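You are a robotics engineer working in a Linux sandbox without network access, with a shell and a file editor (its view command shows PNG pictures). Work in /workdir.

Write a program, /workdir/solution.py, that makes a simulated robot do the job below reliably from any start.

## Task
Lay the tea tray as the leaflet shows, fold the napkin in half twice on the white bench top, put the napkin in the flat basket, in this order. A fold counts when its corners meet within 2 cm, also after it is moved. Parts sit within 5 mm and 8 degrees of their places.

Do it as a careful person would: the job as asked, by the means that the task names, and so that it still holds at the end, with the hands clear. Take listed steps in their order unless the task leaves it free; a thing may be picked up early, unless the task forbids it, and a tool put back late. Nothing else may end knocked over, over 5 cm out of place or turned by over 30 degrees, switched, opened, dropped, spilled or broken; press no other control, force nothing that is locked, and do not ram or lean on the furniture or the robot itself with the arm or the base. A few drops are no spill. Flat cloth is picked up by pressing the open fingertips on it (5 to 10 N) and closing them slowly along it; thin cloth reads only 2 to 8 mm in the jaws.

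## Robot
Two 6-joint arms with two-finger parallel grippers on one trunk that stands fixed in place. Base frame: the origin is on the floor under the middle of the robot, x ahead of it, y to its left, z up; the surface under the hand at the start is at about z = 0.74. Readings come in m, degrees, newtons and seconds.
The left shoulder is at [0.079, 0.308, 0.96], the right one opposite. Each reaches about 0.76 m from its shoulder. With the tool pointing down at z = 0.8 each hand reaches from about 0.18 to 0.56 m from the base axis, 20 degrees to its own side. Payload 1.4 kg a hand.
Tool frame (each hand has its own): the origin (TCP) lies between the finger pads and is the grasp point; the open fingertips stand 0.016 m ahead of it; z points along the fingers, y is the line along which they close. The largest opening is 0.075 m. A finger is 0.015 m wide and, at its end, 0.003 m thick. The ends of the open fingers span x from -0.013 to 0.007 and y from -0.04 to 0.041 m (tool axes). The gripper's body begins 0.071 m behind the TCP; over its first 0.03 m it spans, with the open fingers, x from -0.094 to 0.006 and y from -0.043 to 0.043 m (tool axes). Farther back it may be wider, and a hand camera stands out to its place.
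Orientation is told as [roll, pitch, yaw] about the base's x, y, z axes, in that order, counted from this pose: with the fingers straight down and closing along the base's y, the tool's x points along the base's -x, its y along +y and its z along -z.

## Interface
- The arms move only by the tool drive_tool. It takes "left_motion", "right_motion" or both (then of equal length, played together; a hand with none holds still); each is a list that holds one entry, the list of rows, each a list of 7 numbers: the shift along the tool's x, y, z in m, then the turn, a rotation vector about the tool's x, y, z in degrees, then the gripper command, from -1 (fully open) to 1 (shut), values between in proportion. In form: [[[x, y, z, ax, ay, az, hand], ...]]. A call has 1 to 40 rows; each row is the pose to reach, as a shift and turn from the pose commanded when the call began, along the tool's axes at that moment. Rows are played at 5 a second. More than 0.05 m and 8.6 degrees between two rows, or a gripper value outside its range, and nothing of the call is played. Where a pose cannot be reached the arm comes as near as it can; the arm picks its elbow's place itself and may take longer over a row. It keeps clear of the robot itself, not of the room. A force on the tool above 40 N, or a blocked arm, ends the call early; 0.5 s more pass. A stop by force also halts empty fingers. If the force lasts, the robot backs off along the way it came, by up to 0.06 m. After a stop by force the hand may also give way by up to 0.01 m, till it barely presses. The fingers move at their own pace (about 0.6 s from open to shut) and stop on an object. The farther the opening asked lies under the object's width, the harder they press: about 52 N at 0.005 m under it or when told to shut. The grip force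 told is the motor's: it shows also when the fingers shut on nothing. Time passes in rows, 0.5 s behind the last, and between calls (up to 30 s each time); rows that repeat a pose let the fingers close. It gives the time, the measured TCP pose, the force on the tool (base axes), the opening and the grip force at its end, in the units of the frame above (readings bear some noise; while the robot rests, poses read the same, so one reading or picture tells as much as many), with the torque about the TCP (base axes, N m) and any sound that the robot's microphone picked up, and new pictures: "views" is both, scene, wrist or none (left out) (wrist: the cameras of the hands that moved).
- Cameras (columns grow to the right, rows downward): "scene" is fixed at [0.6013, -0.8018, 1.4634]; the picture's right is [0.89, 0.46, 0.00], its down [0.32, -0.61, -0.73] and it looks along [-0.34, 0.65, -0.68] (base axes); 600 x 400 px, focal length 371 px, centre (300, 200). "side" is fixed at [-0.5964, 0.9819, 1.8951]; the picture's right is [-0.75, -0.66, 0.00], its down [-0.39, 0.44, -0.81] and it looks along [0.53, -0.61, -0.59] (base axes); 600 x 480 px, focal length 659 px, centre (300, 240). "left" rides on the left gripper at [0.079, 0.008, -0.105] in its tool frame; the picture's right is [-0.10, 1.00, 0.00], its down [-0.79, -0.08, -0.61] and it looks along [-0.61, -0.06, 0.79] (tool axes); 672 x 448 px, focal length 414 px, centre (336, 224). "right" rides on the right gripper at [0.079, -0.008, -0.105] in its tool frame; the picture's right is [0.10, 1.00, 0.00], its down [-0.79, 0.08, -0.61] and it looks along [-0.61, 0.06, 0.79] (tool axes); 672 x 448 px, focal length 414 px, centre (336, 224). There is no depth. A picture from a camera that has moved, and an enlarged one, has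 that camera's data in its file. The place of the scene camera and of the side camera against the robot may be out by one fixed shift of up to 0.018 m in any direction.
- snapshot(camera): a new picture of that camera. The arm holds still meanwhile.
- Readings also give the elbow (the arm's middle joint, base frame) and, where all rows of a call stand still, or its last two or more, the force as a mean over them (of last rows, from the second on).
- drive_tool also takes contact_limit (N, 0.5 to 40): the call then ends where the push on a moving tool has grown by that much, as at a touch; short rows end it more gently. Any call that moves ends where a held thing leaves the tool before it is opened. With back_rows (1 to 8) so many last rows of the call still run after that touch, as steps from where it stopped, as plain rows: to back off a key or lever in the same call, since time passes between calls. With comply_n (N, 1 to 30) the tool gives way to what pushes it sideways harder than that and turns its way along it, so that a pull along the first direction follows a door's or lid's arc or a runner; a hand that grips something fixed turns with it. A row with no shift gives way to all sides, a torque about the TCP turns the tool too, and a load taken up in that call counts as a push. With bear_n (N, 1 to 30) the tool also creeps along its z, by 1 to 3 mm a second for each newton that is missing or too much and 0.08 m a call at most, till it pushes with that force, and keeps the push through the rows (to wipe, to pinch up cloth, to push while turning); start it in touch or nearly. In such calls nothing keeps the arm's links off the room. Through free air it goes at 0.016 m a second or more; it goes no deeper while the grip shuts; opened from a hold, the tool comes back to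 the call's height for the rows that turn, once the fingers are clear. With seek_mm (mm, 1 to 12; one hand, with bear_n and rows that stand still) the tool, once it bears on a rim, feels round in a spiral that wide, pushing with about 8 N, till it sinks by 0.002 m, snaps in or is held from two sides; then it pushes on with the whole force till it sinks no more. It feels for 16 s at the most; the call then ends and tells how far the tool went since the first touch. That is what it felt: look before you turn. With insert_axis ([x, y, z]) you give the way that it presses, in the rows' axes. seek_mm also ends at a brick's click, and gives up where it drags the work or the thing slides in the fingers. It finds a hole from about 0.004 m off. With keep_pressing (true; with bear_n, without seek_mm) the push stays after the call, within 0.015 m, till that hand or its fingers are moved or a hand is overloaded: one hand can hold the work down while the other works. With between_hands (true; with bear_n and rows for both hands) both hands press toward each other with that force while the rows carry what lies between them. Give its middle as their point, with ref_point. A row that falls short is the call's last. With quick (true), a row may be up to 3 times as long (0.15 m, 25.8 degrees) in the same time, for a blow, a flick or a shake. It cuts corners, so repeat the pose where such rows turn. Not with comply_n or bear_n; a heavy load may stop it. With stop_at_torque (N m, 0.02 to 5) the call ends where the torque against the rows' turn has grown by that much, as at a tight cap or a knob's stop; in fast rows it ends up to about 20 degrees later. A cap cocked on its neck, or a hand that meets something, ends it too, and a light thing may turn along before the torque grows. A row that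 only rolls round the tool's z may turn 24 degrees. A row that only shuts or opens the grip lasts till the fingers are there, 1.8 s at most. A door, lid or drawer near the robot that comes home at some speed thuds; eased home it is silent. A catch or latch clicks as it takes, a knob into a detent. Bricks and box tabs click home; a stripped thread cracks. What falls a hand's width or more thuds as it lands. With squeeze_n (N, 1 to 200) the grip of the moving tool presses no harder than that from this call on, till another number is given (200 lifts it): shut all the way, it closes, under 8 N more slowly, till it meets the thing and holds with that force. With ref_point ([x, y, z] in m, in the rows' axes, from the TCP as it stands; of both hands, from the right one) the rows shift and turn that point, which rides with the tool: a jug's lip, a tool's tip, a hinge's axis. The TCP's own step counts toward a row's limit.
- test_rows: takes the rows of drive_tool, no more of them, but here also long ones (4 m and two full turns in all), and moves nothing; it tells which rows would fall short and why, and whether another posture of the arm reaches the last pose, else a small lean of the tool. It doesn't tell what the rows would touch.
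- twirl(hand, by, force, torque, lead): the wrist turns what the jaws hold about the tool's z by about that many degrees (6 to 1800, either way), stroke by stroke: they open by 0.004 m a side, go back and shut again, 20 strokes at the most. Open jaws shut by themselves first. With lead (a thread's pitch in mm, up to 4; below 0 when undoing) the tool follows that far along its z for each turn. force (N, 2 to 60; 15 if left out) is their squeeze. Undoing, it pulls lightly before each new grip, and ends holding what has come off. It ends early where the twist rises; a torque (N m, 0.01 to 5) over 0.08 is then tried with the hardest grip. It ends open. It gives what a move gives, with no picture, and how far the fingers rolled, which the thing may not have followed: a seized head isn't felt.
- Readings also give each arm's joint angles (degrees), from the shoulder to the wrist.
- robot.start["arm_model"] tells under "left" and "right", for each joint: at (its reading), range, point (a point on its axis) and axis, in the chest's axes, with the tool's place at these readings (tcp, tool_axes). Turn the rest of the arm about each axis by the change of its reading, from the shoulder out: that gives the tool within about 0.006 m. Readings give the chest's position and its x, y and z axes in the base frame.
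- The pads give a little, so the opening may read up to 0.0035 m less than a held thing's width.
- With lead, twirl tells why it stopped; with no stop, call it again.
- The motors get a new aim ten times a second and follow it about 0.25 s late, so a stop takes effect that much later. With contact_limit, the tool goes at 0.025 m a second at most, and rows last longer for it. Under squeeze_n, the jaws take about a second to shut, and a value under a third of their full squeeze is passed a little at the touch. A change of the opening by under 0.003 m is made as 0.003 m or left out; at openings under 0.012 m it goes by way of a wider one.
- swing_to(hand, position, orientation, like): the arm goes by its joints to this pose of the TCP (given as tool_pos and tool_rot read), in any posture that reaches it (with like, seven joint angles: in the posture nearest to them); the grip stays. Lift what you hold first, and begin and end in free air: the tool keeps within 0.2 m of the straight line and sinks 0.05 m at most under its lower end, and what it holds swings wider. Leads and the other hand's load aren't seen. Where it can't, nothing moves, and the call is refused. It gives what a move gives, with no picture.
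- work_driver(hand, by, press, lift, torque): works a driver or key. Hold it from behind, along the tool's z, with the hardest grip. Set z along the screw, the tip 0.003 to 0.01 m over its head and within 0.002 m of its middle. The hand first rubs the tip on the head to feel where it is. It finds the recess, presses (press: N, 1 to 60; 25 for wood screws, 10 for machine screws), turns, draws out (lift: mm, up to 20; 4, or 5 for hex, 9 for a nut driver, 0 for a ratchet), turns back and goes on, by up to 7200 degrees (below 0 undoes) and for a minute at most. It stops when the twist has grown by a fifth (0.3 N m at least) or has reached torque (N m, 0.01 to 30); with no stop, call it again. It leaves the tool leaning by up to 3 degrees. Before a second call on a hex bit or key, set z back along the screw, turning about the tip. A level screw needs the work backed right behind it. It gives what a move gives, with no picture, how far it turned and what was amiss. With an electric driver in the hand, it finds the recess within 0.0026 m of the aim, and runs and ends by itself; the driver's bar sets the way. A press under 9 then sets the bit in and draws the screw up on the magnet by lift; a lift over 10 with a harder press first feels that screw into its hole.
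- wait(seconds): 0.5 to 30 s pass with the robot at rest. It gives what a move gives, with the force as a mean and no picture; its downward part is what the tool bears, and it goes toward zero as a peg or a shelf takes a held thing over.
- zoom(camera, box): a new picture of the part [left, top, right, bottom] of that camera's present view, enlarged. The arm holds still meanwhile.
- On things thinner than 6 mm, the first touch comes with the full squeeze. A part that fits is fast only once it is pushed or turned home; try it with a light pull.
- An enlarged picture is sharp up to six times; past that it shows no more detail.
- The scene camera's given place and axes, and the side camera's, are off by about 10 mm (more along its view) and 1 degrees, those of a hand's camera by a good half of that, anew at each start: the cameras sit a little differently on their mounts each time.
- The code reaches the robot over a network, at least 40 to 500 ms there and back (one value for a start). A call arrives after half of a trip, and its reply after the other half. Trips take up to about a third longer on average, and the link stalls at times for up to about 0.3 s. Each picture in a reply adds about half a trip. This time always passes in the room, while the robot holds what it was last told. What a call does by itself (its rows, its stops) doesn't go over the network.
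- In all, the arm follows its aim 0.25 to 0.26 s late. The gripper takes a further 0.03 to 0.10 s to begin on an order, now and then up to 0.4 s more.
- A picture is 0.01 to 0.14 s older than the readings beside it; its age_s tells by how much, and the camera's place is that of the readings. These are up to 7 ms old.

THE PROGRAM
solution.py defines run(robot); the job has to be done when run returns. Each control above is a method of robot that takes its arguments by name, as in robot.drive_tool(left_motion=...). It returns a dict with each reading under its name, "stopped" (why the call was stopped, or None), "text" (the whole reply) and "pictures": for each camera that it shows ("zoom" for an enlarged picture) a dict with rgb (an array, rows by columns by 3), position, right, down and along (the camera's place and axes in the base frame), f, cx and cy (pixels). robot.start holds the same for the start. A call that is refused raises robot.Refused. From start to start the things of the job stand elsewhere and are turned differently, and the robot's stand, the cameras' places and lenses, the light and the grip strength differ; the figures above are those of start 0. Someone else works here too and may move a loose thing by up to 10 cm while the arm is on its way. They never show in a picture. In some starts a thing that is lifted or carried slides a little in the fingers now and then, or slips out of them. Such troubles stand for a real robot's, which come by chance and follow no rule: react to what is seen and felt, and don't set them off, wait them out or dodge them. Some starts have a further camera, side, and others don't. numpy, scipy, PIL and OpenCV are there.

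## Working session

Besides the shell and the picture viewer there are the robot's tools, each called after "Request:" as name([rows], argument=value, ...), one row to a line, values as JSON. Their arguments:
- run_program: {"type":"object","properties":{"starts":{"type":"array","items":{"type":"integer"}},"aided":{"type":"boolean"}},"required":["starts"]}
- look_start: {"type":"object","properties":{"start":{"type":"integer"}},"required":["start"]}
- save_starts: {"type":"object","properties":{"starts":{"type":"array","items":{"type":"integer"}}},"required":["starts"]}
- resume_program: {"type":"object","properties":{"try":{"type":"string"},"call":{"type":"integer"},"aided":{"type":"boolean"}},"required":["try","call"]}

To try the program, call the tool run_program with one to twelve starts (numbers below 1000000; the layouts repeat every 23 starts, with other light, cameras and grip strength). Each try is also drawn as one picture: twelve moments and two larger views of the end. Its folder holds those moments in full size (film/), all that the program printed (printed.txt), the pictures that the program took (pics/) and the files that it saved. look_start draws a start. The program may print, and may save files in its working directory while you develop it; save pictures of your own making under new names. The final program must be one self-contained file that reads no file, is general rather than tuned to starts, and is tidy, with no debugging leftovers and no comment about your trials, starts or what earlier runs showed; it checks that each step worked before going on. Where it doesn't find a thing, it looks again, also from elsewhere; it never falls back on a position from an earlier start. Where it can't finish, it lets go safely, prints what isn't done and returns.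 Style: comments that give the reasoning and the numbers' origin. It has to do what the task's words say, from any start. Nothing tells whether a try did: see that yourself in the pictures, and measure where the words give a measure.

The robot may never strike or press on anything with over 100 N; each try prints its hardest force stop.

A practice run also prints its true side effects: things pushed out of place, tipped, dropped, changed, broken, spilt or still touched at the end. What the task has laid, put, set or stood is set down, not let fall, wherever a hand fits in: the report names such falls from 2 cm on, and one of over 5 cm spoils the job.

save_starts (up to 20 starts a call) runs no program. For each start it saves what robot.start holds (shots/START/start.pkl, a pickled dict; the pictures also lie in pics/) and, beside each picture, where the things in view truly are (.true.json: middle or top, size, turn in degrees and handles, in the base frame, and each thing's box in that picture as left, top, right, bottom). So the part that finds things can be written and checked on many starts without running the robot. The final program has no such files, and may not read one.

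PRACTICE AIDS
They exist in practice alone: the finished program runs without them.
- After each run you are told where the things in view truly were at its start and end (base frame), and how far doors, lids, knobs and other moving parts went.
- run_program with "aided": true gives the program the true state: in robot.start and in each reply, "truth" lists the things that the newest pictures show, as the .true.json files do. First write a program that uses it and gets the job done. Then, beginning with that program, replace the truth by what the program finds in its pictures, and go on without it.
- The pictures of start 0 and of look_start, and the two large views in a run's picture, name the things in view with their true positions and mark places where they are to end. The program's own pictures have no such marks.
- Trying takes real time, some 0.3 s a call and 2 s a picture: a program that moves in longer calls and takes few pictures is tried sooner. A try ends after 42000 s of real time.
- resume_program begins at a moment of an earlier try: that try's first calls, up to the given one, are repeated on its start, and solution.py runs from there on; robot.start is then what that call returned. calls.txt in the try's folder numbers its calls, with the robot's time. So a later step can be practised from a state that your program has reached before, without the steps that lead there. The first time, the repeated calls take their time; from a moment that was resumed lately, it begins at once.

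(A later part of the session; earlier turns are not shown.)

```bash
cd /workdir && cat src/25_body.py src/30_view.py
```

```text
class Body:
    """Moves the arms and takes their pictures."""

    def __init__(self, robot):
        self.robot = robot
        self.left, self.right = self.arms = Arm(robot.start, 'left'), Arm(robot.start, 'right')

    def other(self, arm):
        return self.right if arm is self.left else self.left

    def take(self, reply):
        for arm in self.arms:
            arm.read(reply)
        return reply

    def play(self, tracks, gaps=None, **options):
        """Play joint tracks ({arm: rows}) of equal length; gaps gives each arm's opening, row by row."""
        count = len(next(iter(tracks.values())))
        gaps = {arm: np.broadcast_to((gaps or {}).get(arm, arm.jaws), count) for arm in tracks}
        for first in range(0, count, 40):
            part = slice(first, first + 40)
            motions = {arm.side + '_motion': arm.rows(tracks[arm][part], gaps[arm][part]) for arm in tracks}
            reply = self.take(self.robot.drive_tool(**motions, **options))
            if reply['stopped'] or 'out of reach' in reply['text']:
                for arm in tracks:
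                    self.lose_aim(arm)
                return False
        return True

    @staticmethod
    def lose_aim(arm):
        """After a stop the robot's command lies about where the arm is."""
        arm.goal, arm.drag, arm.sag = arm.q.copy(), np.zeros(6), np.zeros(6)
        arm.aim = arm.chain(arm.q)[:2]

    def renew_aim(self, arm):
        """In free air, command the present pose outright, so that the command is known again."""
        place, axes = arm.chain(arm.q)[:2]
        angles = Rotation.from_matrix(axes @ FINGERS_DOWN).as_euler('xyz', degrees=True)
        self.lose_aim(arm)
        try:
            self.take(self.robot.swing_to(hand=arm.side, position=place.tolist(), orientation=angles.tolist(),
                                          like=np.insert(np.degrees(arm.q), 2, 0.0).tolist()))
        except self.robot.Refused:
            pass

    def settle(self, arms, within=0.001, tries=4):
        """Nudge the command till the readings are at the goal."""
        for _ in range(tries):
            off = [arm for arm in arms if np.linalg.norm(arm.pose()[0] - arm.pose(arm.goal)[0]) > within]
            if not off:
                break
            for arm in off:
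                arm.learn_miss()
            self.play({arm: [arm.goal] for arm in off})

    def look(self, arm):
        picture = self.robot.snapshot(camera=arm.side)['pictures'][arm.side]
        return View(picture, arm)


def filled(corners, step):
    """Joint postures with more put between them, so that no joint turns by over `step` at once."""
    return [corners[0]] + [q for a, b in zip(corners, corners[1:])
                           for q in np.linspace(a, b, 2 + int(abs(b - a).max() / step))[1:]]


def paced(arm, corners, step, sweep=rad(6.5)):
    """Rows through joint postures, at most `step` metres and `sweep` apart, easing in and out."""
    fine = np.array(filled(corners, 0.1))
    poses = [arm.pose(q) for q in fine]
    lengths = [max(np.linalg.norm(b[0] - a[0]) / step, np.linalg.norm(turn_of(b[1] @ a[1].T)) / sweep, 1e-6)
               for a, b in zip(poses, poses[1:])]
    along = np.r_[0, np.cumsum(lengths)]
    count = int(np.ceil(along[-1] + 1))
    speeds = np.minimum(1, 0.5 * np.minimum(np.arange(1, count + 1), np.arange(count, 0, -1)))
    marks = np.cumsum(speeds) / speeds.sum() * along[-1]
    return np.array([np.interp(marks, along, column) for column in fine.T]).T


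def straight(arm, start, place, axes, spacing=0.015):
    """Postures along a straight line from posture `start` to a pose, or None."""
    p, r = arm.pose(start)
    swing = turn_of(axes @ r.T)
    count = int(max(np.linalg.norm(place - p) / spacing, np.linalg.norm(swing) / 0.12)) + 1
    track = [start]
    for t in np.arange(1, count + 1) / count:
        track.append(arm.solve(p + t * (place - p), turn(t * swing) @ r, track[-1]))
        if track[-1] is None:
            return None
    return track


# ---------------------------------------------------------------- pictures

class View:
    """A hand camera's picture; its pose follows the arm's calibration."""

    def __init__(self, picture, arm):
        self.rgb = np.asarray(picture['rgb'])[..., :3]
        self.f, self.centre = picture['f'], np.array([picture['cx'], picture['cy']])
        self.size = np.array(self.rgb.shape[1::-1])
        self.place = np.array(picture['position'], float)
        self.axes = squared_up(np.array([picture['right'], picture['down'], picture['along']]).T)
        self.arm, self.tints = arm, {}
        tool = self.axes @ turn(MOUNTS[arm.side][1]).T
        self.q, self.gap = arm.joints_read_at(self.place - tool @ MOUNTS[arm.side][0], tool), arm.gap
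        self.recalibrate()

    def recalibrate(self):
        place, axes = self.arm.pose(self.q)
        self.place, self.axes = place + axes @ self.arm.mount, axes @ self.arm.mount_axes

    def moved(self, place, axes):
        """The same picture, taken for one from another camera pose."""
        other = copy(self)
        other.place, other.axes, other.colour = place, axes, self.colour
        return other

    def changed(self, change):
        return self.moved(self.place + change[:3], turn(change[3:]) @ self.axes)

    def pixels(self, points):
        local = (np.asarray(points) - self.place) @ self.axes
        return self.centre + self.f * local[..., :2] / np.maximum(local[..., 2:], 1e-3)

    def edge(self, points, ways, outward):
        """Pixels of points on edges that run along `ways`, and the edges' outward normals in the picture."""
        pixels = self.pixels(points)
        normals = unit(self.pixels(points + 1e-4 * ways) - pixels + 1e-12)[:, ::-1] * [1, -1]
        return pixels, normals * np.sign(((self.pixels(points + 1e-4 * outward) - pixels) * normals).sum(axis=1))[:, None]

    def rays(self, pixels):
        local = (np.asarray(pixels, float) - self.centre) / self.f
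        return np.concatenate([local, np.ones_like(local[..., :1])], axis=-1) @ self.axes.T

    def on_level(self, pixels, z):
        rays = self.rays(pixels)
        return self.place + rays * (z - self.place[2]) / np.minimum(rays[..., 2:], -1e-3)

    def inside(self, pixels, margin=2):
        return ((pixels > margin) & (pixels < self.size - margin)).all(axis=-1)

    @cached_property
    def clear(self):
        """1 where the picture shows the room, 0 where the camera's own gripper is in the way."""
        mask = np.ones(self.rgb.shape[:2], np.uint8)
        outlines = finger_pixels(self, self.arm.mount, self.arm.mount_axes, FINGER_SHADOW)
        for outline in outlines:
            cv2.fillPoly(mask, [np.round(outline).astype(np.int32)], 0)
        mask[int(outlines[:, 0, 1].min()) - 45:] = 0
        return cv2.erode(mask, np.ones((5, 5), np.uint8)).astype(np.float32)

    def shows(self, pixels, margin=2):
        return self.inside(pixels, margin) & (sample(self.clear, pixels) > 0.99)

    @cached_property
    def colour(self):
        """The picture with its cast and exposure taken out: the white bench is about (1, 1, 1)."""
        rgb = self.rgb.astype(np.float32) + 2
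        pixels = grid_over([2, 2], self.size, 4)
        spots = self.on_level(pixels, BENCH)
        on_bench = (spots[..., 0] > 0.2) & (spots[..., 0] < 0.85) & (abs(spots[..., 1]) < 0.75) & self.shows(pixels)
        some = sample(rgb, pixels)[on_bench]
        grey = some[(some.min(axis=1) > 0.8 * some.max(axis=1)) & (some[:, 1] > 0.45 * self.arm.white[1])]
        if len(grey) > 500:
            self.arm.white = np.median(grey[grey[:, 1] >= np.percentile(grey[:, 1], 50)], axis=0)
        return rgb / self.arm.white

    def from_above(self, image, grid, z):
        """An image of this view, redrawn on a grid of places (..., 2) at height z; 0 where unseen."""
        pixels = self.pixels(np.concatenate([grid, np.full(grid.shape[:-1] + (1,), z)], axis=-1))
        return sample(image * self.clear, pixels) * self.inside(pixels)


def grid_over(low, high, step):
    return np.stack(np.meshgrid(np.arange(low[0], high[0], step), np.arange(low[1], high[1], step),
                                indexing='ij'), axis=-1)


def ramp(values, zero, one):
    return np.clip((values - zero) / (one - zero), 0, 1).astype(np.float32)


def sample(image, pixels):
    """Image values at sub-pixel places; the last axis is the colour, if there is one."""
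    where = np.asarray(pixels, np.float32).reshape(-1, pixels.shape[-2], 2) - 0.5
    values = cv2.remap(image, where, None, cv2.INTER_LINEAR, borderMode=cv2.BORDER_REPLICATE)
    return values.reshape(pixels.shape[:-1] + image.shape[2:])


def peak_of(curves):
    """Sub-sample place and height of each row's highest point."""
    rows = np.arange(len(curves))
    best = curves[:, 1:-1].argmax(axis=1) + 1
    a, b, c = curves[rows, best - 1], curves[rows, best], curves[rows, best + 1]
    return best + np.clip(0.5 * (a - c) / np.minimum(a - 2 * b + c, -1e-9), -0.5, 0.5), b


def across(pixels, normals, reach):
    """Half-pixel steps along the normals, and the places that they lead to."""
    steps = np.arange(-reach, reach + 0.25, 0.5)
    return steps, pixels[:, None] + normals[:, None] * steps[:, None]
```

```bash
cd /workdir && cat src/35_calibrate.py src/40_shapes.py
```

```text
# ---------------------------------------------------------------- calibration

# The edge of a finger as its own camera sees it (tool frame, y from the finger's inner face):
# up the far side, across the tip, down the near side.
FINGER_EDGE = np.array([[-0.0478, 0.0020, -0.0332], [-0.0179, 0.0001, 0.0012], [-0.0054, 0.0002, 0.0155],
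                        [0.0049, 0.0001, 0.0154], [0.0057, 0.0027, 0.0161], [0.0069, 0.0069, -0.0132],
                        [0.0083, 0.0212, -0.0509]])
FINGER_SHADOW = np.vstack([FINGER_EDGE, [[0.009, 0.026, -0.066], [-0.02, 0.026, -0.075], [-0.06, 0.002, -0.06]]])
FINGERTIP = 0.016

# The tray's rings in its own frame (x, y, radius of the 6 mm wide band's middle), from the
# leaflet's view from above: teapot, tin, three cups.
RINGS = np.array([[-0.045, 0.035, 0.0376], [0.075, 0.050, 0.0271],
                  [-0.075, -0.058, 0.0246], [0.0, -0.058, 0.0246], [0.075, -0.058, 0.0246]])
RING_LEVEL = BENCH + 0.012
TRAY_FLOOR, TRAY_RIM = BENCH + 0.008, BENCH + 0.016
TRAY_HALF = np.array([0.12, 0.10])
BASKET_HALF, BASKET_FLOOR, BASKET_RIM = 0.0955, BENCH + 0.004, BENCH + 0.028
SEARCH_STEP = 0.004

Sighting = namedtuple('Sighting', 'view landmark seen weights')


def finger_pixels(view, mount, mount_axes, shape=FINGER_EDGE):
    both = np.array([shape * [1, side, 1] + [0, side * view.gap / 2, 0] for side in (1, -1)])
    local = (both - mount) @ mount_axes
    return view.centre + view.f * local[..., :2] / local[..., 2:]


def find_mount(arm, views):
    """Set the camera's true place on the gripper from the dark fingers' outline in its pictures.

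    The views must have the same opening. Each pixel's brightest value among them is used,
    so that the fingers stand out wherever some picture has a light ground behind them.
    """
    bright = np.max([view.rgb.astype(np.float32).mean(axis=2) for view in views], axis=0)
    counts = [8, 4, 3, 2, 6, 12]
    piece = np.repeat(np.arange(6), counts)
    share = np.concatenate([0.05 + 0.9 * (np.arange(n) + 0.5) / n for n in counts])[:, None]
    mount, mount_axes = np.array(MOUNTS[arm.side][0]), turn(MOUNTS[arm.side][1])

    def outline(change):
        corners = finger_pixels(views[0], mount + change[:3], turn(change[3:]) @ mount_axes)
        way = corners[:, piece + 1] - corners[:, piece]
        normals = unit(way)[..., ::-1] * [[[1, -1]], [[-1, 1]]]
        return (corners[:, piece] + way * share).reshape(-1, 2), normals.reshape(-1, 2)

    def contrast(change):
        pixels, normals = outline(change)
        outer, inner = sample(bright, np.array([pixels + 6 * normals, pixels - 6 * normals])) + 8
        return np.clip(np.log(outer / inner), -0.3, 0.7).mean()

    sideways = np.arange(-0.016, 0.017, 0.002)
    change = max((np.r_[mount_axes @ [x, y, z], 0, 0, 0] for x in sideways for y in sideways
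                  for z in np.arange(-0.016, 0.017, 0.004)), key=contrast)
    for reach in (9, 6, 4, 3):
        pixels, normals = outline(change)
        steps, places = across(pixels, normals, reach)
        values = sample(bright, places)
        at, rise = peak_of((values[:, 3:] - values[:, :-3]) / values.max(axis=1, keepdims=True))
        edges = pixels + normals * (steps[0] + 0.5 * at + 0.75)[:, None]
        good = (rise > 0.12) & (values[:, :3].mean(axis=1) < 0.7 * values[:, -3:].mean(axis=1)) & (pixels[:, 1] < 360)

        def misfit(x):
            p, n = outline(x)
            return np.r_[((edges - p) * n).sum(axis=1)[good] / 0.4, x[:3] / 0.005, x[3:] / 0.007]
        fit = least_squares(misfit, change, loss='soft_l1', x_scale=0.001)
        change = fit.x
    if (abs(fit.fun[:-6]) < 2).sum() < 40:
        raise Trouble(f'the {arm.side} fingers are not clear in their camera')
    arm.mount, arm.mount_axes = mount + change[:3], turn(change[3:]) @ mount_axes


class Landmark:
    """A rigid thing lying on the bench, by which a camera can tell where it is."""
    level = BENCH

    def __init__(self, x, y, yaw):
        self.place, self.yaw = np.array([x, y, self.level]), yaw
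        self.axes = about_z(yaw)

    def local(self, points):
        return (points - self.place) @ self.axes

    def sight(self, view, leeway=np.repeat([0.03, 0.08], 3)):
        """The camera's pose in this thing's frame, and the weights of its six errors."""
        seen = view.moved(self.local(view.place), self.axes.T @ view.axes)
        change = self.rough_change(seen, leeway)
        for reach in self.reaches:
            seen = seen.changed(change)
            misses = self.measure(seen, reach)
            fit = least_squares(lambda x: np.r_[misses(seen.changed(x)), x / leeway], np.zeros(6),
                                loss='soft_l1', x_scale=0.01)
            change = fit.x
        if np.median(abs(fit.fun[:-6])) > 0.8:
            raise Trouble('the landmark does not fit')
        # The joints' play (0.6 mm, 0.15 degrees) comes on top of what the picture leaves open.
        spread = np.linalg.inv(fit.jac.T @ fit.jac) + np.diag(np.repeat([0.0006, 0.0026], 3) ** 2)
        return Sighting(view, self, seen.changed(change), np.linalg.inv(np.linalg.cholesky(spread)))

    @classmethod
    def best_match(cls, grid, yaws, scales, score_for):
        """The highest of score_for(places of a kernel in the thing's frame) over the grid, and the thing there."""
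        around = grid_over([-0.16, -0.16], [0.161, 0.161], SEARCH_STEP)
        best = (-1.0, None)
        for yaw in rad(yaws):
            for scale in scales:
                score = sum(cv2.filter2D(image, -1, (part / part.sum()).astype(np.float32), borderType=0)
                            for image, part in score_for(around @ about_z(yaw)[:2, :2] / scale))
                at = np.unravel_index(score.argmax(), score.shape)
                if score[at] > best[0]:
                    best = (float(score[at]), cls(*grid[at], yaw))
        return best


def goldness(view):
    red, green, blue = np.moveaxis(view.colour, -1, 0)
    return np.maximum(0, np.minimum(green - blue, 2.2 * (green - 0.55 * red)))


def off_rings(points):
    """Signed distance of tray-frame points from the nearest ring's middle line."""
    misses = np.linalg.norm(points[..., None, :2] - RINGS[:, :2], axis=-1) - RINGS[:, 2]
    return np.take_along_axis(misses, abs(misses).argmin(axis=-1)[..., None], -1)[..., 0]


class Tray(Landmark):
    level, reaches = RING_LEVEL, (0.009, 0.007, 0.007)

    def ring(self, index):
        """The spot on the tray's floor in the middle of a ring."""
        return at_height(self.place + self.axes @ [*RINGS[index, :2], 0], TRAY_FLOOR)

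    @classmethod
    def search(cls, view, yaws=range(0, 360, 5)):
        """Best match of gold rings on a dark ground in this view: (score up to 1, tray)."""
        grid = grid_over([0.0, -0.4], [0.8, 0.9], SEARCH_STEP)
        gold = ramp(goldness(view), 0.08, 0.2)
        dark = ramp(view.colour.max(axis=2), 0.75, 0.5) * (1 - gold)
        gold, dark = (view.from_above(image, grid, RING_LEVEL) for image in (gold, dark))
        gold_nearby = cv2.GaussianBlur(cv2.dilate(gold, np.ones((2, 2))), (0, 0), 0.8)

        def score_for(local):
            miss = abs(off_rings(local))
            return ((0.65 * gold_nearby, miss < 0.003),
                    (0.35 * dark - 0.8 * gold, (miss > 0.010) & (abs(local) < TRAY_HALF - 0.006).all(axis=-1)))
        return cls.best_match(grid, yaws, (0.93, 1.0, 1.07), score_for)

    @staticmethod
    def rough_change(seen, leeway):
        gold = np.argwhere((goldness(seen) > 0.14) & (seen.clear > 0))[:, ::-1] + 0.5
        gold = gold[abs(off_rings(seen.on_level(gold, 0))) < 0.016]
        if len(gold) < 150:
            raise Trouble('no rings in view')
        gold = gold[::len(gold) // 600 + 1]
        return least_squares(lambda x: np.r_[off_rings(seen.changed(x).on_level(gold, 0)) / 0.003, x / leeway],
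                             np.zeros(6), loss='cauchy', x_scale=0.01).x

    @staticmethod
    def measure(seen, reach):
        """Find the rings' middle lines; gives the function that tells a camera pose's misfit to them."""
        angles = np.arange(48) * np.pi / 24
        rings = np.repeat(RINGS, 48, axis=0)
        outward = np.tile(np.c_[np.cos(angles), np.sin(angles), 0 * angles], (5, 1))
        middles = rings * [1, 1, 0] + outward * rings[:, 2:]
        steps = np.arange(-reach, reach + 1e-6, 0.0003)
        pixels = seen.pixels(middles[:, None] + outward[:, None] * steps[:, None])
        gold = sample(goldness(seen), pixels)
        top = gold.max(axis=1, keepdims=True) + 1e-6
        band = ramp(gold / top, 0.35, 0.65)
        width, middle = band.sum(axis=1) * 0.0003, (band * steps).sum(axis=1) / (band.sum(axis=1) + 1e-6)
        ends = sample(seen.colour.max(axis=2), pixels[:, [0, -1]]).max(axis=1)
        good = (seen.shows(pixels).all(axis=1) & (top[:, 0] > 0.1) & (band[:, [0, -1]].max(axis=1) == 0)
                & (width > 0.004) & (width < 0.009) & (ends < 0.8))
        if good.sum() < 12:
            raise Trouble('too little of the rings in view')
        found, rings = seen.pixels(middles + outward * middle[:, None])[good], rings[good]
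        return lambda view: (np.linalg.norm((view.on_level(found, 0) - rings)[:, :2], axis=1) - rings[:, 2]) / 0.0005


class Basket(Landmark):
    reaches = (22, 10, 5, 3)

    @classmethod
    def search(cls, view, yaws=range(-45, 45, 5)):
        """Best match of a tan square in this view: (score up to 1, basket)."""
        grid = grid_over([0.0, -0.9], [0.8, 0.5], SEARCH_STEP)
        tan = view.from_above(ramp(goldness(view) / view.colour.max(axis=2), 0.12, 0.22), grid, BENCH + 0.016)

        def score_for(local):
            out = abs(local).max(axis=-1) - BASKET_HALF
            return (tan, out < 0), (-0.7 * tan, (out > 0.008) & (out < 0.024))
        return cls.best_match(grid, yaws, (1.05,), score_for)

    @staticmethod
    def rough_change(seen, leeway):
        return np.zeros(6)

    @staticmethod
    def measure(seen, reach):
        """Find the outline of the overhanging rim; seen from outside, that is its lower edge, 4 mm down."""
        outward = np.repeat([flat(angle) for angle in np.arange(4) * np.pi / 2], 30, axis=0)
        way = np.cross(UP, outward)
        points = outward * BASKET_HALF + way * np.tile(np.linspace(-0.08, 0.08, 30), 4)[:, None]
        points[:, 2] = BASKET_RIM - BENCH - 0.004 * (outward @ seen.place > BASKET_HALF)
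        pixels, normals = seen.edge(points, way, outward)
        steps, places = across(pixels, normals, reach + 2)
        tan = sample(goldness(seen), places)
        beyond = np.maximum.accumulate(tan[:, ::-1], axis=1)[:, ::-1]
        at, drop = peak_of(np.where(beyond[:, 4:] < 0.6 * tan[:, :-4].max(axis=1, keepdims=True),
                                    tan[:, :-4] - tan[:, 4:], 0))
        good = (drop > 0.05) & seen.shows(places).all(axis=1)
        if (good.reshape(4, -1).sum(axis=1) >= 8).sum() < 3:
            raise Trouble('too little of the basket in view')
        found = pixels + normals * (steps[0] + 0.5 * at + 1)[:, None]
        return lambda view: ((view.pixels(points) - found) * normals).sum(axis=1)[good] / 0.7


def fit_arm(arm, sightings, loose):
    """Set an arm's offsets, and the places of the `loose` landmarks, from sightings; gives each one's misfit.

    Only the wrist may be far off. The first arm also fixes the common frame, by leaving
    its hand, in the middle of its workspace, where the readings put it.
    """
    usual = np.array([0.0, 0.3, 1.6, 1.2, np.pi / 2, 0.0])
    usual_place = arm.chain(usual)[0]
    before = [np.r_[thing.place[:2], thing.yaw] for thing in loose]

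    def misfit(x):
        arm.offset, arm.shift = x[:6], x[6:9]
        for thing, was, change in zip(loose, before, x[9:].reshape(-1, 3)):
            thing.__init__(*(was + change))
        errors = []
        for view, thing, seen, weights in sightings:
            view.recalibrate()
            errors.append(weights @ np.r_[thing.local(view.place) - seen.place,
                                          turn_of(thing.axes.T @ view.axes @ seen.axes.T)])
        return np.r_[np.concatenate(errors), x[:6] / rad([0.3, 0.3, 0.3, 6, 6, 6]),
                     (arm.pose(usual)[0] - usual_place) / 0.01, x[9:] / 0.3]
    fit = least_squares(misfit, np.r_[arm.offset, arm.shift, np.zeros(3 * len(loose))],
                        x_scale=0.01, loss='soft_l1', f_scale=2)
    return np.sqrt((misfit(fit.x)[:6 * len(sightings)].reshape(-1, 6) ** 2).mean(axis=1))


# ---------------------------------------------------------------- the parts' shapes

class Lathe:
    """A solid of revolution: (radius, height) corners from the bottom up, about an axis in the part's frame."""

    def __init__(self, corners, origin=(0, 0, 0), axis=UP):
        corners = np.array(corners, float)
        self.corners = np.vstack([[0, corners[0, 1]], corners, [0, corners[-1, 1]]])
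        self.normals = unit(np.diff(self.corners, axis=0))[:, ::-1] * [1, -1]
        self.origin, axis = np.array(origin, float), unit(np.array(axis, float))
        sideways = unit(np.cross([0.6, 0.8, 0.0], axis))
        self.axes = np.array([sideways, np.cross(axis, sideways), axis]).T

    def at(self, radius, height, angles):
        ring = np.stack(np.broadcast_arrays(radius * np.cos(angles), radius * np.sin(angles), height), axis=-1)
        return ring @ self.axes.T

    def contour(self, eye, spacing):
        """Points where the surface turns away from the eye, with the edge's direction and the outward normal."""
        eye = self.axes.T @ (eye - self.origin)
        distance, toward = np.hypot(eye[0], eye[1]) + 1e-9, heading(eye)
        found = []
        for i, (out, up) in enumerate(self.normals):
            (r0, z0), (r1, z1) = self.corners[i:i + 2]
            cosine = (out * r0 - up * (eye[2] - z0)) / (out * distance + 1e-12)
            if abs(cosine) < 1:
                count = max(1, int(round(np.hypot(r1 - r0, z1 - z0) / spacing)))
                t = np.tile((np.arange(count) + 0.5) / count, 2)
                angles = toward + np.repeat([1, -1], count) * np.arccos(cosine)
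                found.append((self.at(r0 + t * (r1 - r0), z0 + t * (z1 - z0), angles),
                              self.at(r1 - r0, z1 - z0, angles), self.at(out, up, angles)))
            if i:
                angles = np.linspace(0, 2 * np.pi, max(8, int(2 * np.pi * r0 / spacing)), endpoint=False)
                pair = self.normals[i - 1:i + 1]
                facing = pair[:, :1] * (distance * np.cos(angles - toward) - r0) + pair[:, 1:] * (eye[2] - z0)
                angles = angles[facing[0] * facing[1] < 0]
                found.append((self.at(r0, z0, angles), self.at(1, 0, angles + np.pi / 2),
                              self.at(*pair.sum(axis=0), angles)))
        points, ways, normals = map(np.vstack, zip(*found))
        return points + self.origin, unit(ways), normals

    def skin(self, spacing=0.005):
        """Points spread evenly over the surface."""
        along = np.r_[0, np.cumsum(np.linalg.norm(np.diff(self.corners, axis=0), axis=1))]
        marks = np.union1d(np.arange(0, along[-1], spacing), along)
        return self.origin + np.vstack([
            self.at(radius, height, np.linspace(0, 2 * np.pi, int(2 * np.pi * radius / spacing) + 1, endpoint=False))
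            for radius, height in zip(*(np.interp(marks, along, column) for column in self.corners.T))])

    def hoops(self, count=40):
        angles = np.linspace(0, 2 * np.pi, count, endpoint=False)
        return self.origin + self.at(self.corners[1:-1, :1], self.corners[1:-1, 1:], angles)


class Shape:
    """A part: its solids, and circles that show as edges inside its outline (radius, height, near half only)."""

    def __init__(self, solids, circles=()):
        self.solids, self.circles = solids, circles
        self.radius, self.height = solids[0].corners.max(axis=0)
        self.skin = np.vstack([solid.skin() for solid in solids])

    def paint(self, mask, pixels_of, value=1):
        for solid in self.solids:
            hoops = np.round(16 * (pixels_of(solid.hoops()) - 0.5)).clip(-1e6, 1e6).astype(np.int32)
            for lower, upper in zip(hoops, hoops[1:]):
                cv2.fillConvexPoly(mask, cv2.convexHull(np.vstack([lower, upper])), value, shift=4)

    def edges(self, view, place, axes, spacing=0.003):
        """Visible edge points in the part's frame, their pixels, outward picture normals, and which are outline."""
        def pixels_of(points):
            return view.pixels(place + points @ axes.T)
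        eye = axes.T @ (view.place - place)
        found = [solid.contour(eye, spacing) for solid in self.solids]
        outer = sum(len(points) for points, _, _ in found)
        for radius, height, near_half in self.circles:
            angles = np.linspace(-1, 1, int(2 * np.pi * radius / spacing), endpoint=False) * np.pi
            angles = heading(eye) + (angles[abs(angles) < 1.15] if near_half else angles)
            out = np.c_[np.cos(angles), np.sin(angles), 0 * angles]
            found.append((out * radius + height * UP, np.cross(UP, out), out))
        points, ways, outward = map(np.vstack, zip(*found))
        pixels, normals = view.edge(place + points @ axes.T, ways @ axes.T, outward @ axes.T)
        # An outline point counts only where no other bit of the part covers it.
        low = pixels.min(axis=0) - 4
        zoom = 300 / (pixels.max(axis=0) + 4 - low).max()
        mask = np.zeros((300, 300), np.uint8)
        self.paint(mask, lambda p: (pixels_of(p) - low) * zoom)
        beyond = ((pixels - low) * zoom + 2.5 * normals).astype(int).clip(0, 299)
        outline = np.arange(len(points)) < outer
        keep = ~outline | (mask[beyond[:, 1], beyond[:, 0]] == 0)
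        return points[keep], pixels[keep], normals[keep], outline[keep]


def rod(start, end, start_radius, end_radius):
    way = np.subtract(end, start)
    return Lathe([(start_radius, 0), (end_radius, np.linalg.norm(way))], start, way)
```

```bash
cd /workdir && cat src/45_parts.py src/47_leaflet.py
```

```text
def millimetres(values):
    return np.array(values, float) / 1000


# How a part is held: the height on its axis that comes between the pads, how far ahead
# of the TCP that lies, the part's width there, and the squeeze in newtons.
Grip = namedtuple('Grip', 'height ahead width squeeze')
# Tint: the windows of red over green and of green over blue, as shares of the brightest
# channel, in which the part's colours lie once the bench is made white.
Kind = namedtuple('Kind', 'name shape tints grip')
CLAY = [((0.26, 0.75), (0.04, 0.19))]

# Profiles (radius, height) in mm, measured on the parts' outlines in enlarged pictures.
TEAPOT = Kind('teapot', Shape(
    [Lathe(millimetres([(30.8, 0), (32.9, 6.5), (42.6, 19), (44.8, 25.2), (44.3, 42.6), (39, 50.7), (28.9, 59.3),
                        (29.3, 66)])),
     rod((0.041, 0, 0.0366), (0.085, 0, 0.053), 0.0065, 0.0113),       # handle
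     rod((0, 0.042, 0.0276), (0, 0.059, 0.040), 0.0088, 0.0067),       # spout
     rod((0, 0.059, 0.040), (0, 0.0706, 0.0622), 0.0067, 0.0048)],
    [(0.0265, 0.0657, False)]), CLAY, Grip(0.063, 0.0125, 0.058, 35))
STRAINER = Kind('strainer', Shape(
    [Lathe(millimetres([(21, 1.5), (23.2, 4), (23.2, 35), (29, 35), (29, 37)]))], [(0.0203, 0.0367, False)]),
    [((-0.09, 0.012), (-0.15, -0.024))], Grip(0.036, 0.008, 0.058, 15))
# All that shows of the strainer once it hangs in the teapot.
FLANGE = STRAINER._replace(shape=Shape([Lathe(millimetres([(29, 35), (29, 37)]))], STRAINER.shape.circles))
LID = Kind('lid', Shape(
    [Lathe(millimetres([(19, 0), (19, 6.5), (29, 6.8), (29, 8.7), (18, 13), (5.5, 15), (7.5, 24), (4.8, 27)]))]),
    CLAY, Grip(0.024, 0.009, 0.015, 20))
TIN = Kind('tin', Shape(
    [Lathe(millimetres([(21.8, 0), (21.8, 53), (22.5, 53), (22.5, 67.2), (20.7, 69)]))], [(0.0226, 0.0532, True)]),
    [((0.28, 0.6), (0.16, 0.32)), ((-0.35, -0.05), (-0.6, -0.16))], Grip(0.056, 0.004, 0.045, 15))
LABEL_HEADING, LABEL_HALF = rad(-90), rad(53)  # on the tin's wall, from 18 to 41 mm up
CUP = Kind('cup', Shape(
    [Lathe(millimetres([(19.5, 0), (21.5, 7.9), (26.6, 18.6), (28.4, 54.5), (26.5, 56.5)]))], [(0.026, 0.0563, False)]),
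    [((-0.3, -0.055), (0.02, 0.22))], Grip(0.047, 0.0, 0.055, 15))


def tint_of(view, kind):
    """Per pixel, 1 for this kind of part's colour and 0 for any other."""
    if kind.name not in view.tints:
        colour = cv2.GaussianBlur(view.colour, (0, 0), 0.8)
        shares = -np.diff(colour, axis=2) / colour.max(axis=2, keepdims=True)
        view.tints[kind.name] = np.max([
            np.prod([ramp(np.minimum(shares[..., i] - low, high - shares[..., i]), -0.012, 0.012)
                     for i, (low, high) in enumerate(windows)], axis=0) for windows in kind.tints], axis=0)
    return view.tints[kind.name]


class Part:
    """A part at a pose: `place` is the middle of its foot."""

    def __init__(self, kind, place, axes=np.eye(3)):
        self.kind, self.place, self.axes = kind, np.array(place, float), axes
        self.score = 0.0

    @property
    def yaw(self):
        return heading(self.axes[:, 0])

    @property
    def middle(self):
        return self.at(self.kind.shape.height / 2 * UP)

    def at(self, points):
        return self.place + points @ self.axes.T

    def become(self, other):
        self.place, self.axes, self.score = other.place, other.axes, other.score

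    def overlaps(self, other):
        return apart(self.middle, other.middle) < 0.85 * (self.kind.shape.radius + other.kind.shape.radius)

    def changed(self, change, frame):
        """The part shifted along the axes of `frame`, and turned about them round its middle."""
        axes = turn(frame @ change[3:]) @ self.axes
        return Part(self.kind, self.middle + frame @ change[:3] - axes[:, 2] * self.kind.shape.height / 2, axes)

    def mask(self, view):
        mask = np.zeros(view.rgb.shape[:2], np.uint8)
        if (self.middle - view.place) @ view.axes[:, 2] > 0.04:
            self.kind.shape.paint(mask, lambda points: view.pixels(self.at(points)))
        return mask

    def trace(self, view, reach, free):
        """Seek the part's edges within `reach` metres of where they should be, wherever `free` is 1."""
        points, pixels, normals, outline = self.kind.shape.edges(view, self.place, self.axes)
        scale = view.f / np.linalg.norm(self.middle - view.place)
        steps, places = across(pixels, normals, max(reach * scale, 1.5) + 1.5)
        sideways = normals[:, None, ::-1] * [1, -1]
        colour = sum(sample(view.colour, places + k * sideways) for k in (-1, 0, 1)) / 3
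        contrast = (np.linalg.norm(colour[:, 3:] - colour[:, :-3], axis=2)
                    / (0.3 + (colour[:, 3:] + colour[:, :-3]).mean(axis=2)))
        if self.kind.name == 'strainer':
            # Its steel is as bright as the bench, and dotted with holes below the flange, but a little bluer.
            blue = cv2.GaussianBlur(colour @ np.float32([-0.5, -0.5, 1]), (9, 1), 1.5)
            contrast = (0.1 * np.log1p(np.maximum(blue[:, :-3] - blue[:, 3:], 0) / 0.01)
                        + 0.5 * contrast * (points[:, 2:] > 0.0345))
        # A shadow's edge is as sharp as the part's, but the part's colour does not end there.
        inner, outer = (sample(tint_of(view, self.kind), places + k * normals[:, None])[:, 2:-1] for k in (-3, 2.5))
        weight = np.where(outline[:, None], 0.15 + np.clip(inner - outer, 0, 1), 0.6)
        offsets = steps[:-3] + 0.75
        at, strength = peak_of(contrast * weight * np.exp(-0.5 * (offsets / offsets[-1]) ** 2))
        seen = (view.inside(places) & (sample(free, places) > 0.99)).all(axis=1)
        return points, pixels + normals * (offsets[0] + 0.5 * at)[:, None], normals, seen, strength > 0.025, scale

    def unhidden(self, view, others):
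        """1 where the picture may show this part: not behind another, nor beside one of the same colour."""
        free = view.clear.copy()
        for other in others:
            nearer = np.linalg.norm(other.middle - view.place) < np.linalg.norm(self.middle - view.place)
            if nearer or self.kind is LID and other.kind is TEAPOT and apart(self.place, other.place) > 0.01:
                free[cv2.dilate(other.mask(view), np.ones((3, 3))) > 0] = 0
        return free

    def fitted(self, view, leeway, others=(), reach=0.010, frame=np.eye(3)):
        """The pose near this one that fits the picture best; its score (0 to 1) tells how well.

        `leeway` gives how far off its three shifts and three turns in `frame` may be; `others` may hide it.
        """
        free = self.unhidden(view, others)
        change, part = np.zeros(6), self
        for share in (1, 0.6, 0.35, 0.2, 0.15):
            points, found, normals, seen, sharp, scale = part.trace(view, share * reach, free)
            if (seen & sharp).sum() < 15:
                return Part(self.kind, self.place, self.axes)
            blur = 0.5 + 0.2 * share * reach * scale

            def misses(x):
                return ((view.pixels(self.changed(x, frame).at(points)) - found) * normals).sum(axis=1)[seen & sharp]
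            change = least_squares(lambda x: np.r_[misses(x) / blur, 1.5 * x / leeway], change, x_scale=leeway,
                                   loss=partial(lenient, count=(seen & sharp).sum()), ftol=1e-3).x
            part = self.changed(change, frame)
        inside = (part.mask(view) > 0) & (free > 0)
        fill = tint_of(view, self.kind)[inside].mean() if inside.any() else 0.0
        near = 0.7 + (0.001 if self.kind.name == 'strainer' else 0.0005) * scale
        hits = (abs(misses(change)) < near).sum() / max(seen.sum(), 0.5 * len(seen))
        part.score = float(hits * min(1.0, fill / 0.55))
        return part


def lenient(squares, count):
    """Cauchy's loss for the first `count` misfits, so that stray edges do not count; plain squares for the rest."""
    edge = np.arange(len(squares)) < count
    slope = np.where(edge, 1 / (1 + squares), 1.0)
    return np.array([np.where(edge, np.log1p(squares), squares), slope, -(edge * slope) ** 2])


def standing(kind, shift=0.01, height=0.002):
    """The leeway of an upright part on a known level."""
    return np.array([shift, shift, height, 1e-3, 1e-3, 0.2 if kind is TEAPOT else 1e-3])


def handle_heading(view, place):
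    """The teapot's yaw at which its handle and spout cover the most clay colour."""
    tint, body = tint_of(view, TEAPOT), np.zeros(view.rgb.shape[:2], np.uint8)
    Shape(TEAPOT.shape.solids[:1]).paint(body, lambda points: view.pixels(place + points))
    worth = (tint - 0.4) * view.clear * (cv2.dilate(body, np.ones((5, 5))) == 0)
    return max(rad(np.arange(0, 360, 8)), key=lambda yaw: worth[Part(TEAPOT, place, about_z(yaw)).mask(view) > 0].sum())


def read_label(tin, view, others=()):
    """Turn the tin about its axis to where its label is seen; True if an edge of the label tells that exactly."""
    angles = rad(np.arange(360))
    outward = np.c_[np.cos(angles), np.sin(angles), 0 * angles]
    heights = millimetres([10, 12, 14, 21, 24, 27, 30, 33, 36, 38, 45, 47, 49])
    pixels = view.pixels(tin.at(0.0218 * outward[:, None] + heights[:, None] * UP))
    seen = (view.inside(pixels) & (sample(tin.unhidden(view, others), pixels) > 0.99)).all(axis=1)
    seen &= outward @ tin.axes.T @ unit((view.place - tin.middle) * [1, 1, 0]) > 0.45
    # The paint mirrors the room, so paper is told by having more red than the paint above and below it.
    red = sample(view.colour[..., 0], pixels) + 0.03
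    paint = (np.median(red[:, :3], axis=1) + np.median(red[:, -3:], axis=1)) / 2
    paper = ramp(np.percentile(red[:, 3:-3], 70, axis=1) / paint, 1.25, 1.5)
    label = abs(wrapped(angles - LABEL_HEADING - angles[:, None])) < LABEL_HALF
    misfit = abs(label - paper)[:, seen].sum(axis=1)
    fitting = angles[misfit < misfit.min() + 2]
    exact = len(fitting) < 9 and misfit.min() < 8 and min(paper[seen].sum(), (1 - paper[seen]).sum()) > 12
    if exact or misfit[0] > misfit.min() + 15:
        tin.axes = tin.axes @ about_z(np.angle(np.exp(1j * fitting).sum()))
    return exact


def search_parts(kind, view, low, high, level=BENCH, others=()):
    """Upright parts of a kind that stand on a level between two corners, best first.

    A part stands where its colour is seen through every one of its cross-sections.
    """
    grid, profile = grid_over(low, high, SEARCH_STEP), kind.shape.solids[0].corners[1:-1]
    heights = kind.shape.height * np.array([0.28, 0.33] if kind is LID else [0.2, 0.55, 0.95])
    cover = 0
    for height in heights:
        radius = np.interp(height, profile[:, 1], profile[:, 0])
        disc = np.linalg.norm(grid_over([-0.048] * 2, [0.049] * 2, SEARCH_STEP), axis=-1) < radius
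        cover = cover + cv2.filter2D(view.from_above(tint_of(view, kind), grid, level + height), -1,
                                     (disc / disc.sum() / len(heights)).astype(np.float32), borderType=0)
    found = []
    for _ in range(5):
        at = np.unravel_index(cover.argmax(), cover.shape)
        if cover[at] < 0.3:
            break
        cover[np.linalg.norm(grid - grid[at], axis=-1) < 1.5 * kind.shape.radius] = 0
        part = Part(kind, at_height(grid[at], level))
        if not any(part.overlaps(other) for other in others):
            part.axes = about_z(handle_heading(view, part.place) if kind is TEAPOT else 0)
            found.append(part.fitted(view, standing(kind), others))
    return sorted(found, key=lambda part: -part.score)


def agreed_parts(kind, views, low, high, level, others):
    """Parts of a kind that several views show at one place, best first; the score is the mean of the best two."""
    seen = [part for view in views for part in search_parts(kind, view, low, high, level, others) if part.score > 0.3]
    found = []
    while seen:
        groups = [sorted((other for other in seen if apart(other.place, part.place) < 0.012),
                         key=lambda other: -other.score) for part in seen]
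        group = max(groups, key=lambda group: sum(part.score for part in group[:2]))
        best = Part(kind, at_height(np.median([part.place for part in group[:3]], axis=0), level), group[0].axes)
        best.score = sum(part.score for part in group[:2]) / 2
        found.append(best)
        seen = [part for part in seen if not part.overlaps(best)]
    return found


class Leaflet:
    """The leaflet's board, known by the middle of its foot; it leans away from the robot by 36 degrees."""
    HALF, HEIGHT = 0.21, 0.265
    SLOPE, FACE = np.array([0.583, 0.0, 0.812]), np.array([-0.812, 0.0, 0.583])
    # The dark pictures of its lower row: middle (up the board, to the left) and half size.
    PICTURES = [(0.057, 0.147, 0.018, 0.032), (0.057, 0.05, 0.018, 0.035), (0.069, -0.054, 0.02, 0.035),
                (0.062, -0.155, 0.037, 0.045)]

    def __init__(self, place, yaw, half=HALF):
        self.place, self.axes, self.half = np.array(place), about_z(yaw), half

    @classmethod
    def search(cls, views):
        """The board on which the views together show those pictures best; failing that, a wall where it may stand."""
        board, strip = (grid_over([0.01, -half], [0.115, half], 0.005) for half in (cls.HALF, 0.6))
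        pattern = np.any([(abs(board - box[:2]) < box[2:]).all(axis=-1) for box in cls.PICTURES], axis=0)
        pattern = (pattern / pattern.sum() - ~pattern / (~pattern).sum()).astype(np.float32)
        darks = [np.dstack([ramp(view.colour.min(axis=2), 0.8, 0.4) - 0.4, view.clear]) for view in views]
        best = (0.3, cls([0.63, 0.0, BENCH], 0.0, 1.0))
        for x, yaw in product(np.arange(0.6, 0.76, 0.008), rad(np.arange(-9, 10, 3))):
            points = [x, 0, BENCH] + strip @ np.array([cls.SLOPE, [0, 1, 0]]) @ about_z(yaw).T
            total, count = 0, 0.2
            for view, dark in zip(views, darks):
                pixels = view.pixels(points)
                value, seen = np.moveaxis(sample(dark, pixels) * view.inside(pixels)[..., None], -1, 0)
                total, count = total + value * seen, count + seen
            scores = cv2.matchTemplate(total / count, pattern, cv2.TM_CCORR)[0]
            if scores.max() > best[0]:
                left = strip[0, scores.argmax(), 1] + cls.HALF
                best = (scores.max(), cls([x, 0, BENCH] + left * about_z(yaw)[:, 1], yaw))
        trace('leaflet', best[0], best[1].place)
        return best[1]

    def distance(self, points):
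        """Roughly how far points are from the board and the space behind it, less 5 mm for doubt."""
        local = (points - self.place) @ self.axes
        beyond = np.c_[local @ self.FACE, abs(local[:, 1]) - self.half, local[:, 2] - self.HEIGHT]
        return np.linalg.norm(np.maximum(beyond, 0), axis=1) + np.minimum(beyond.max(axis=1), 0) - 0.005
```

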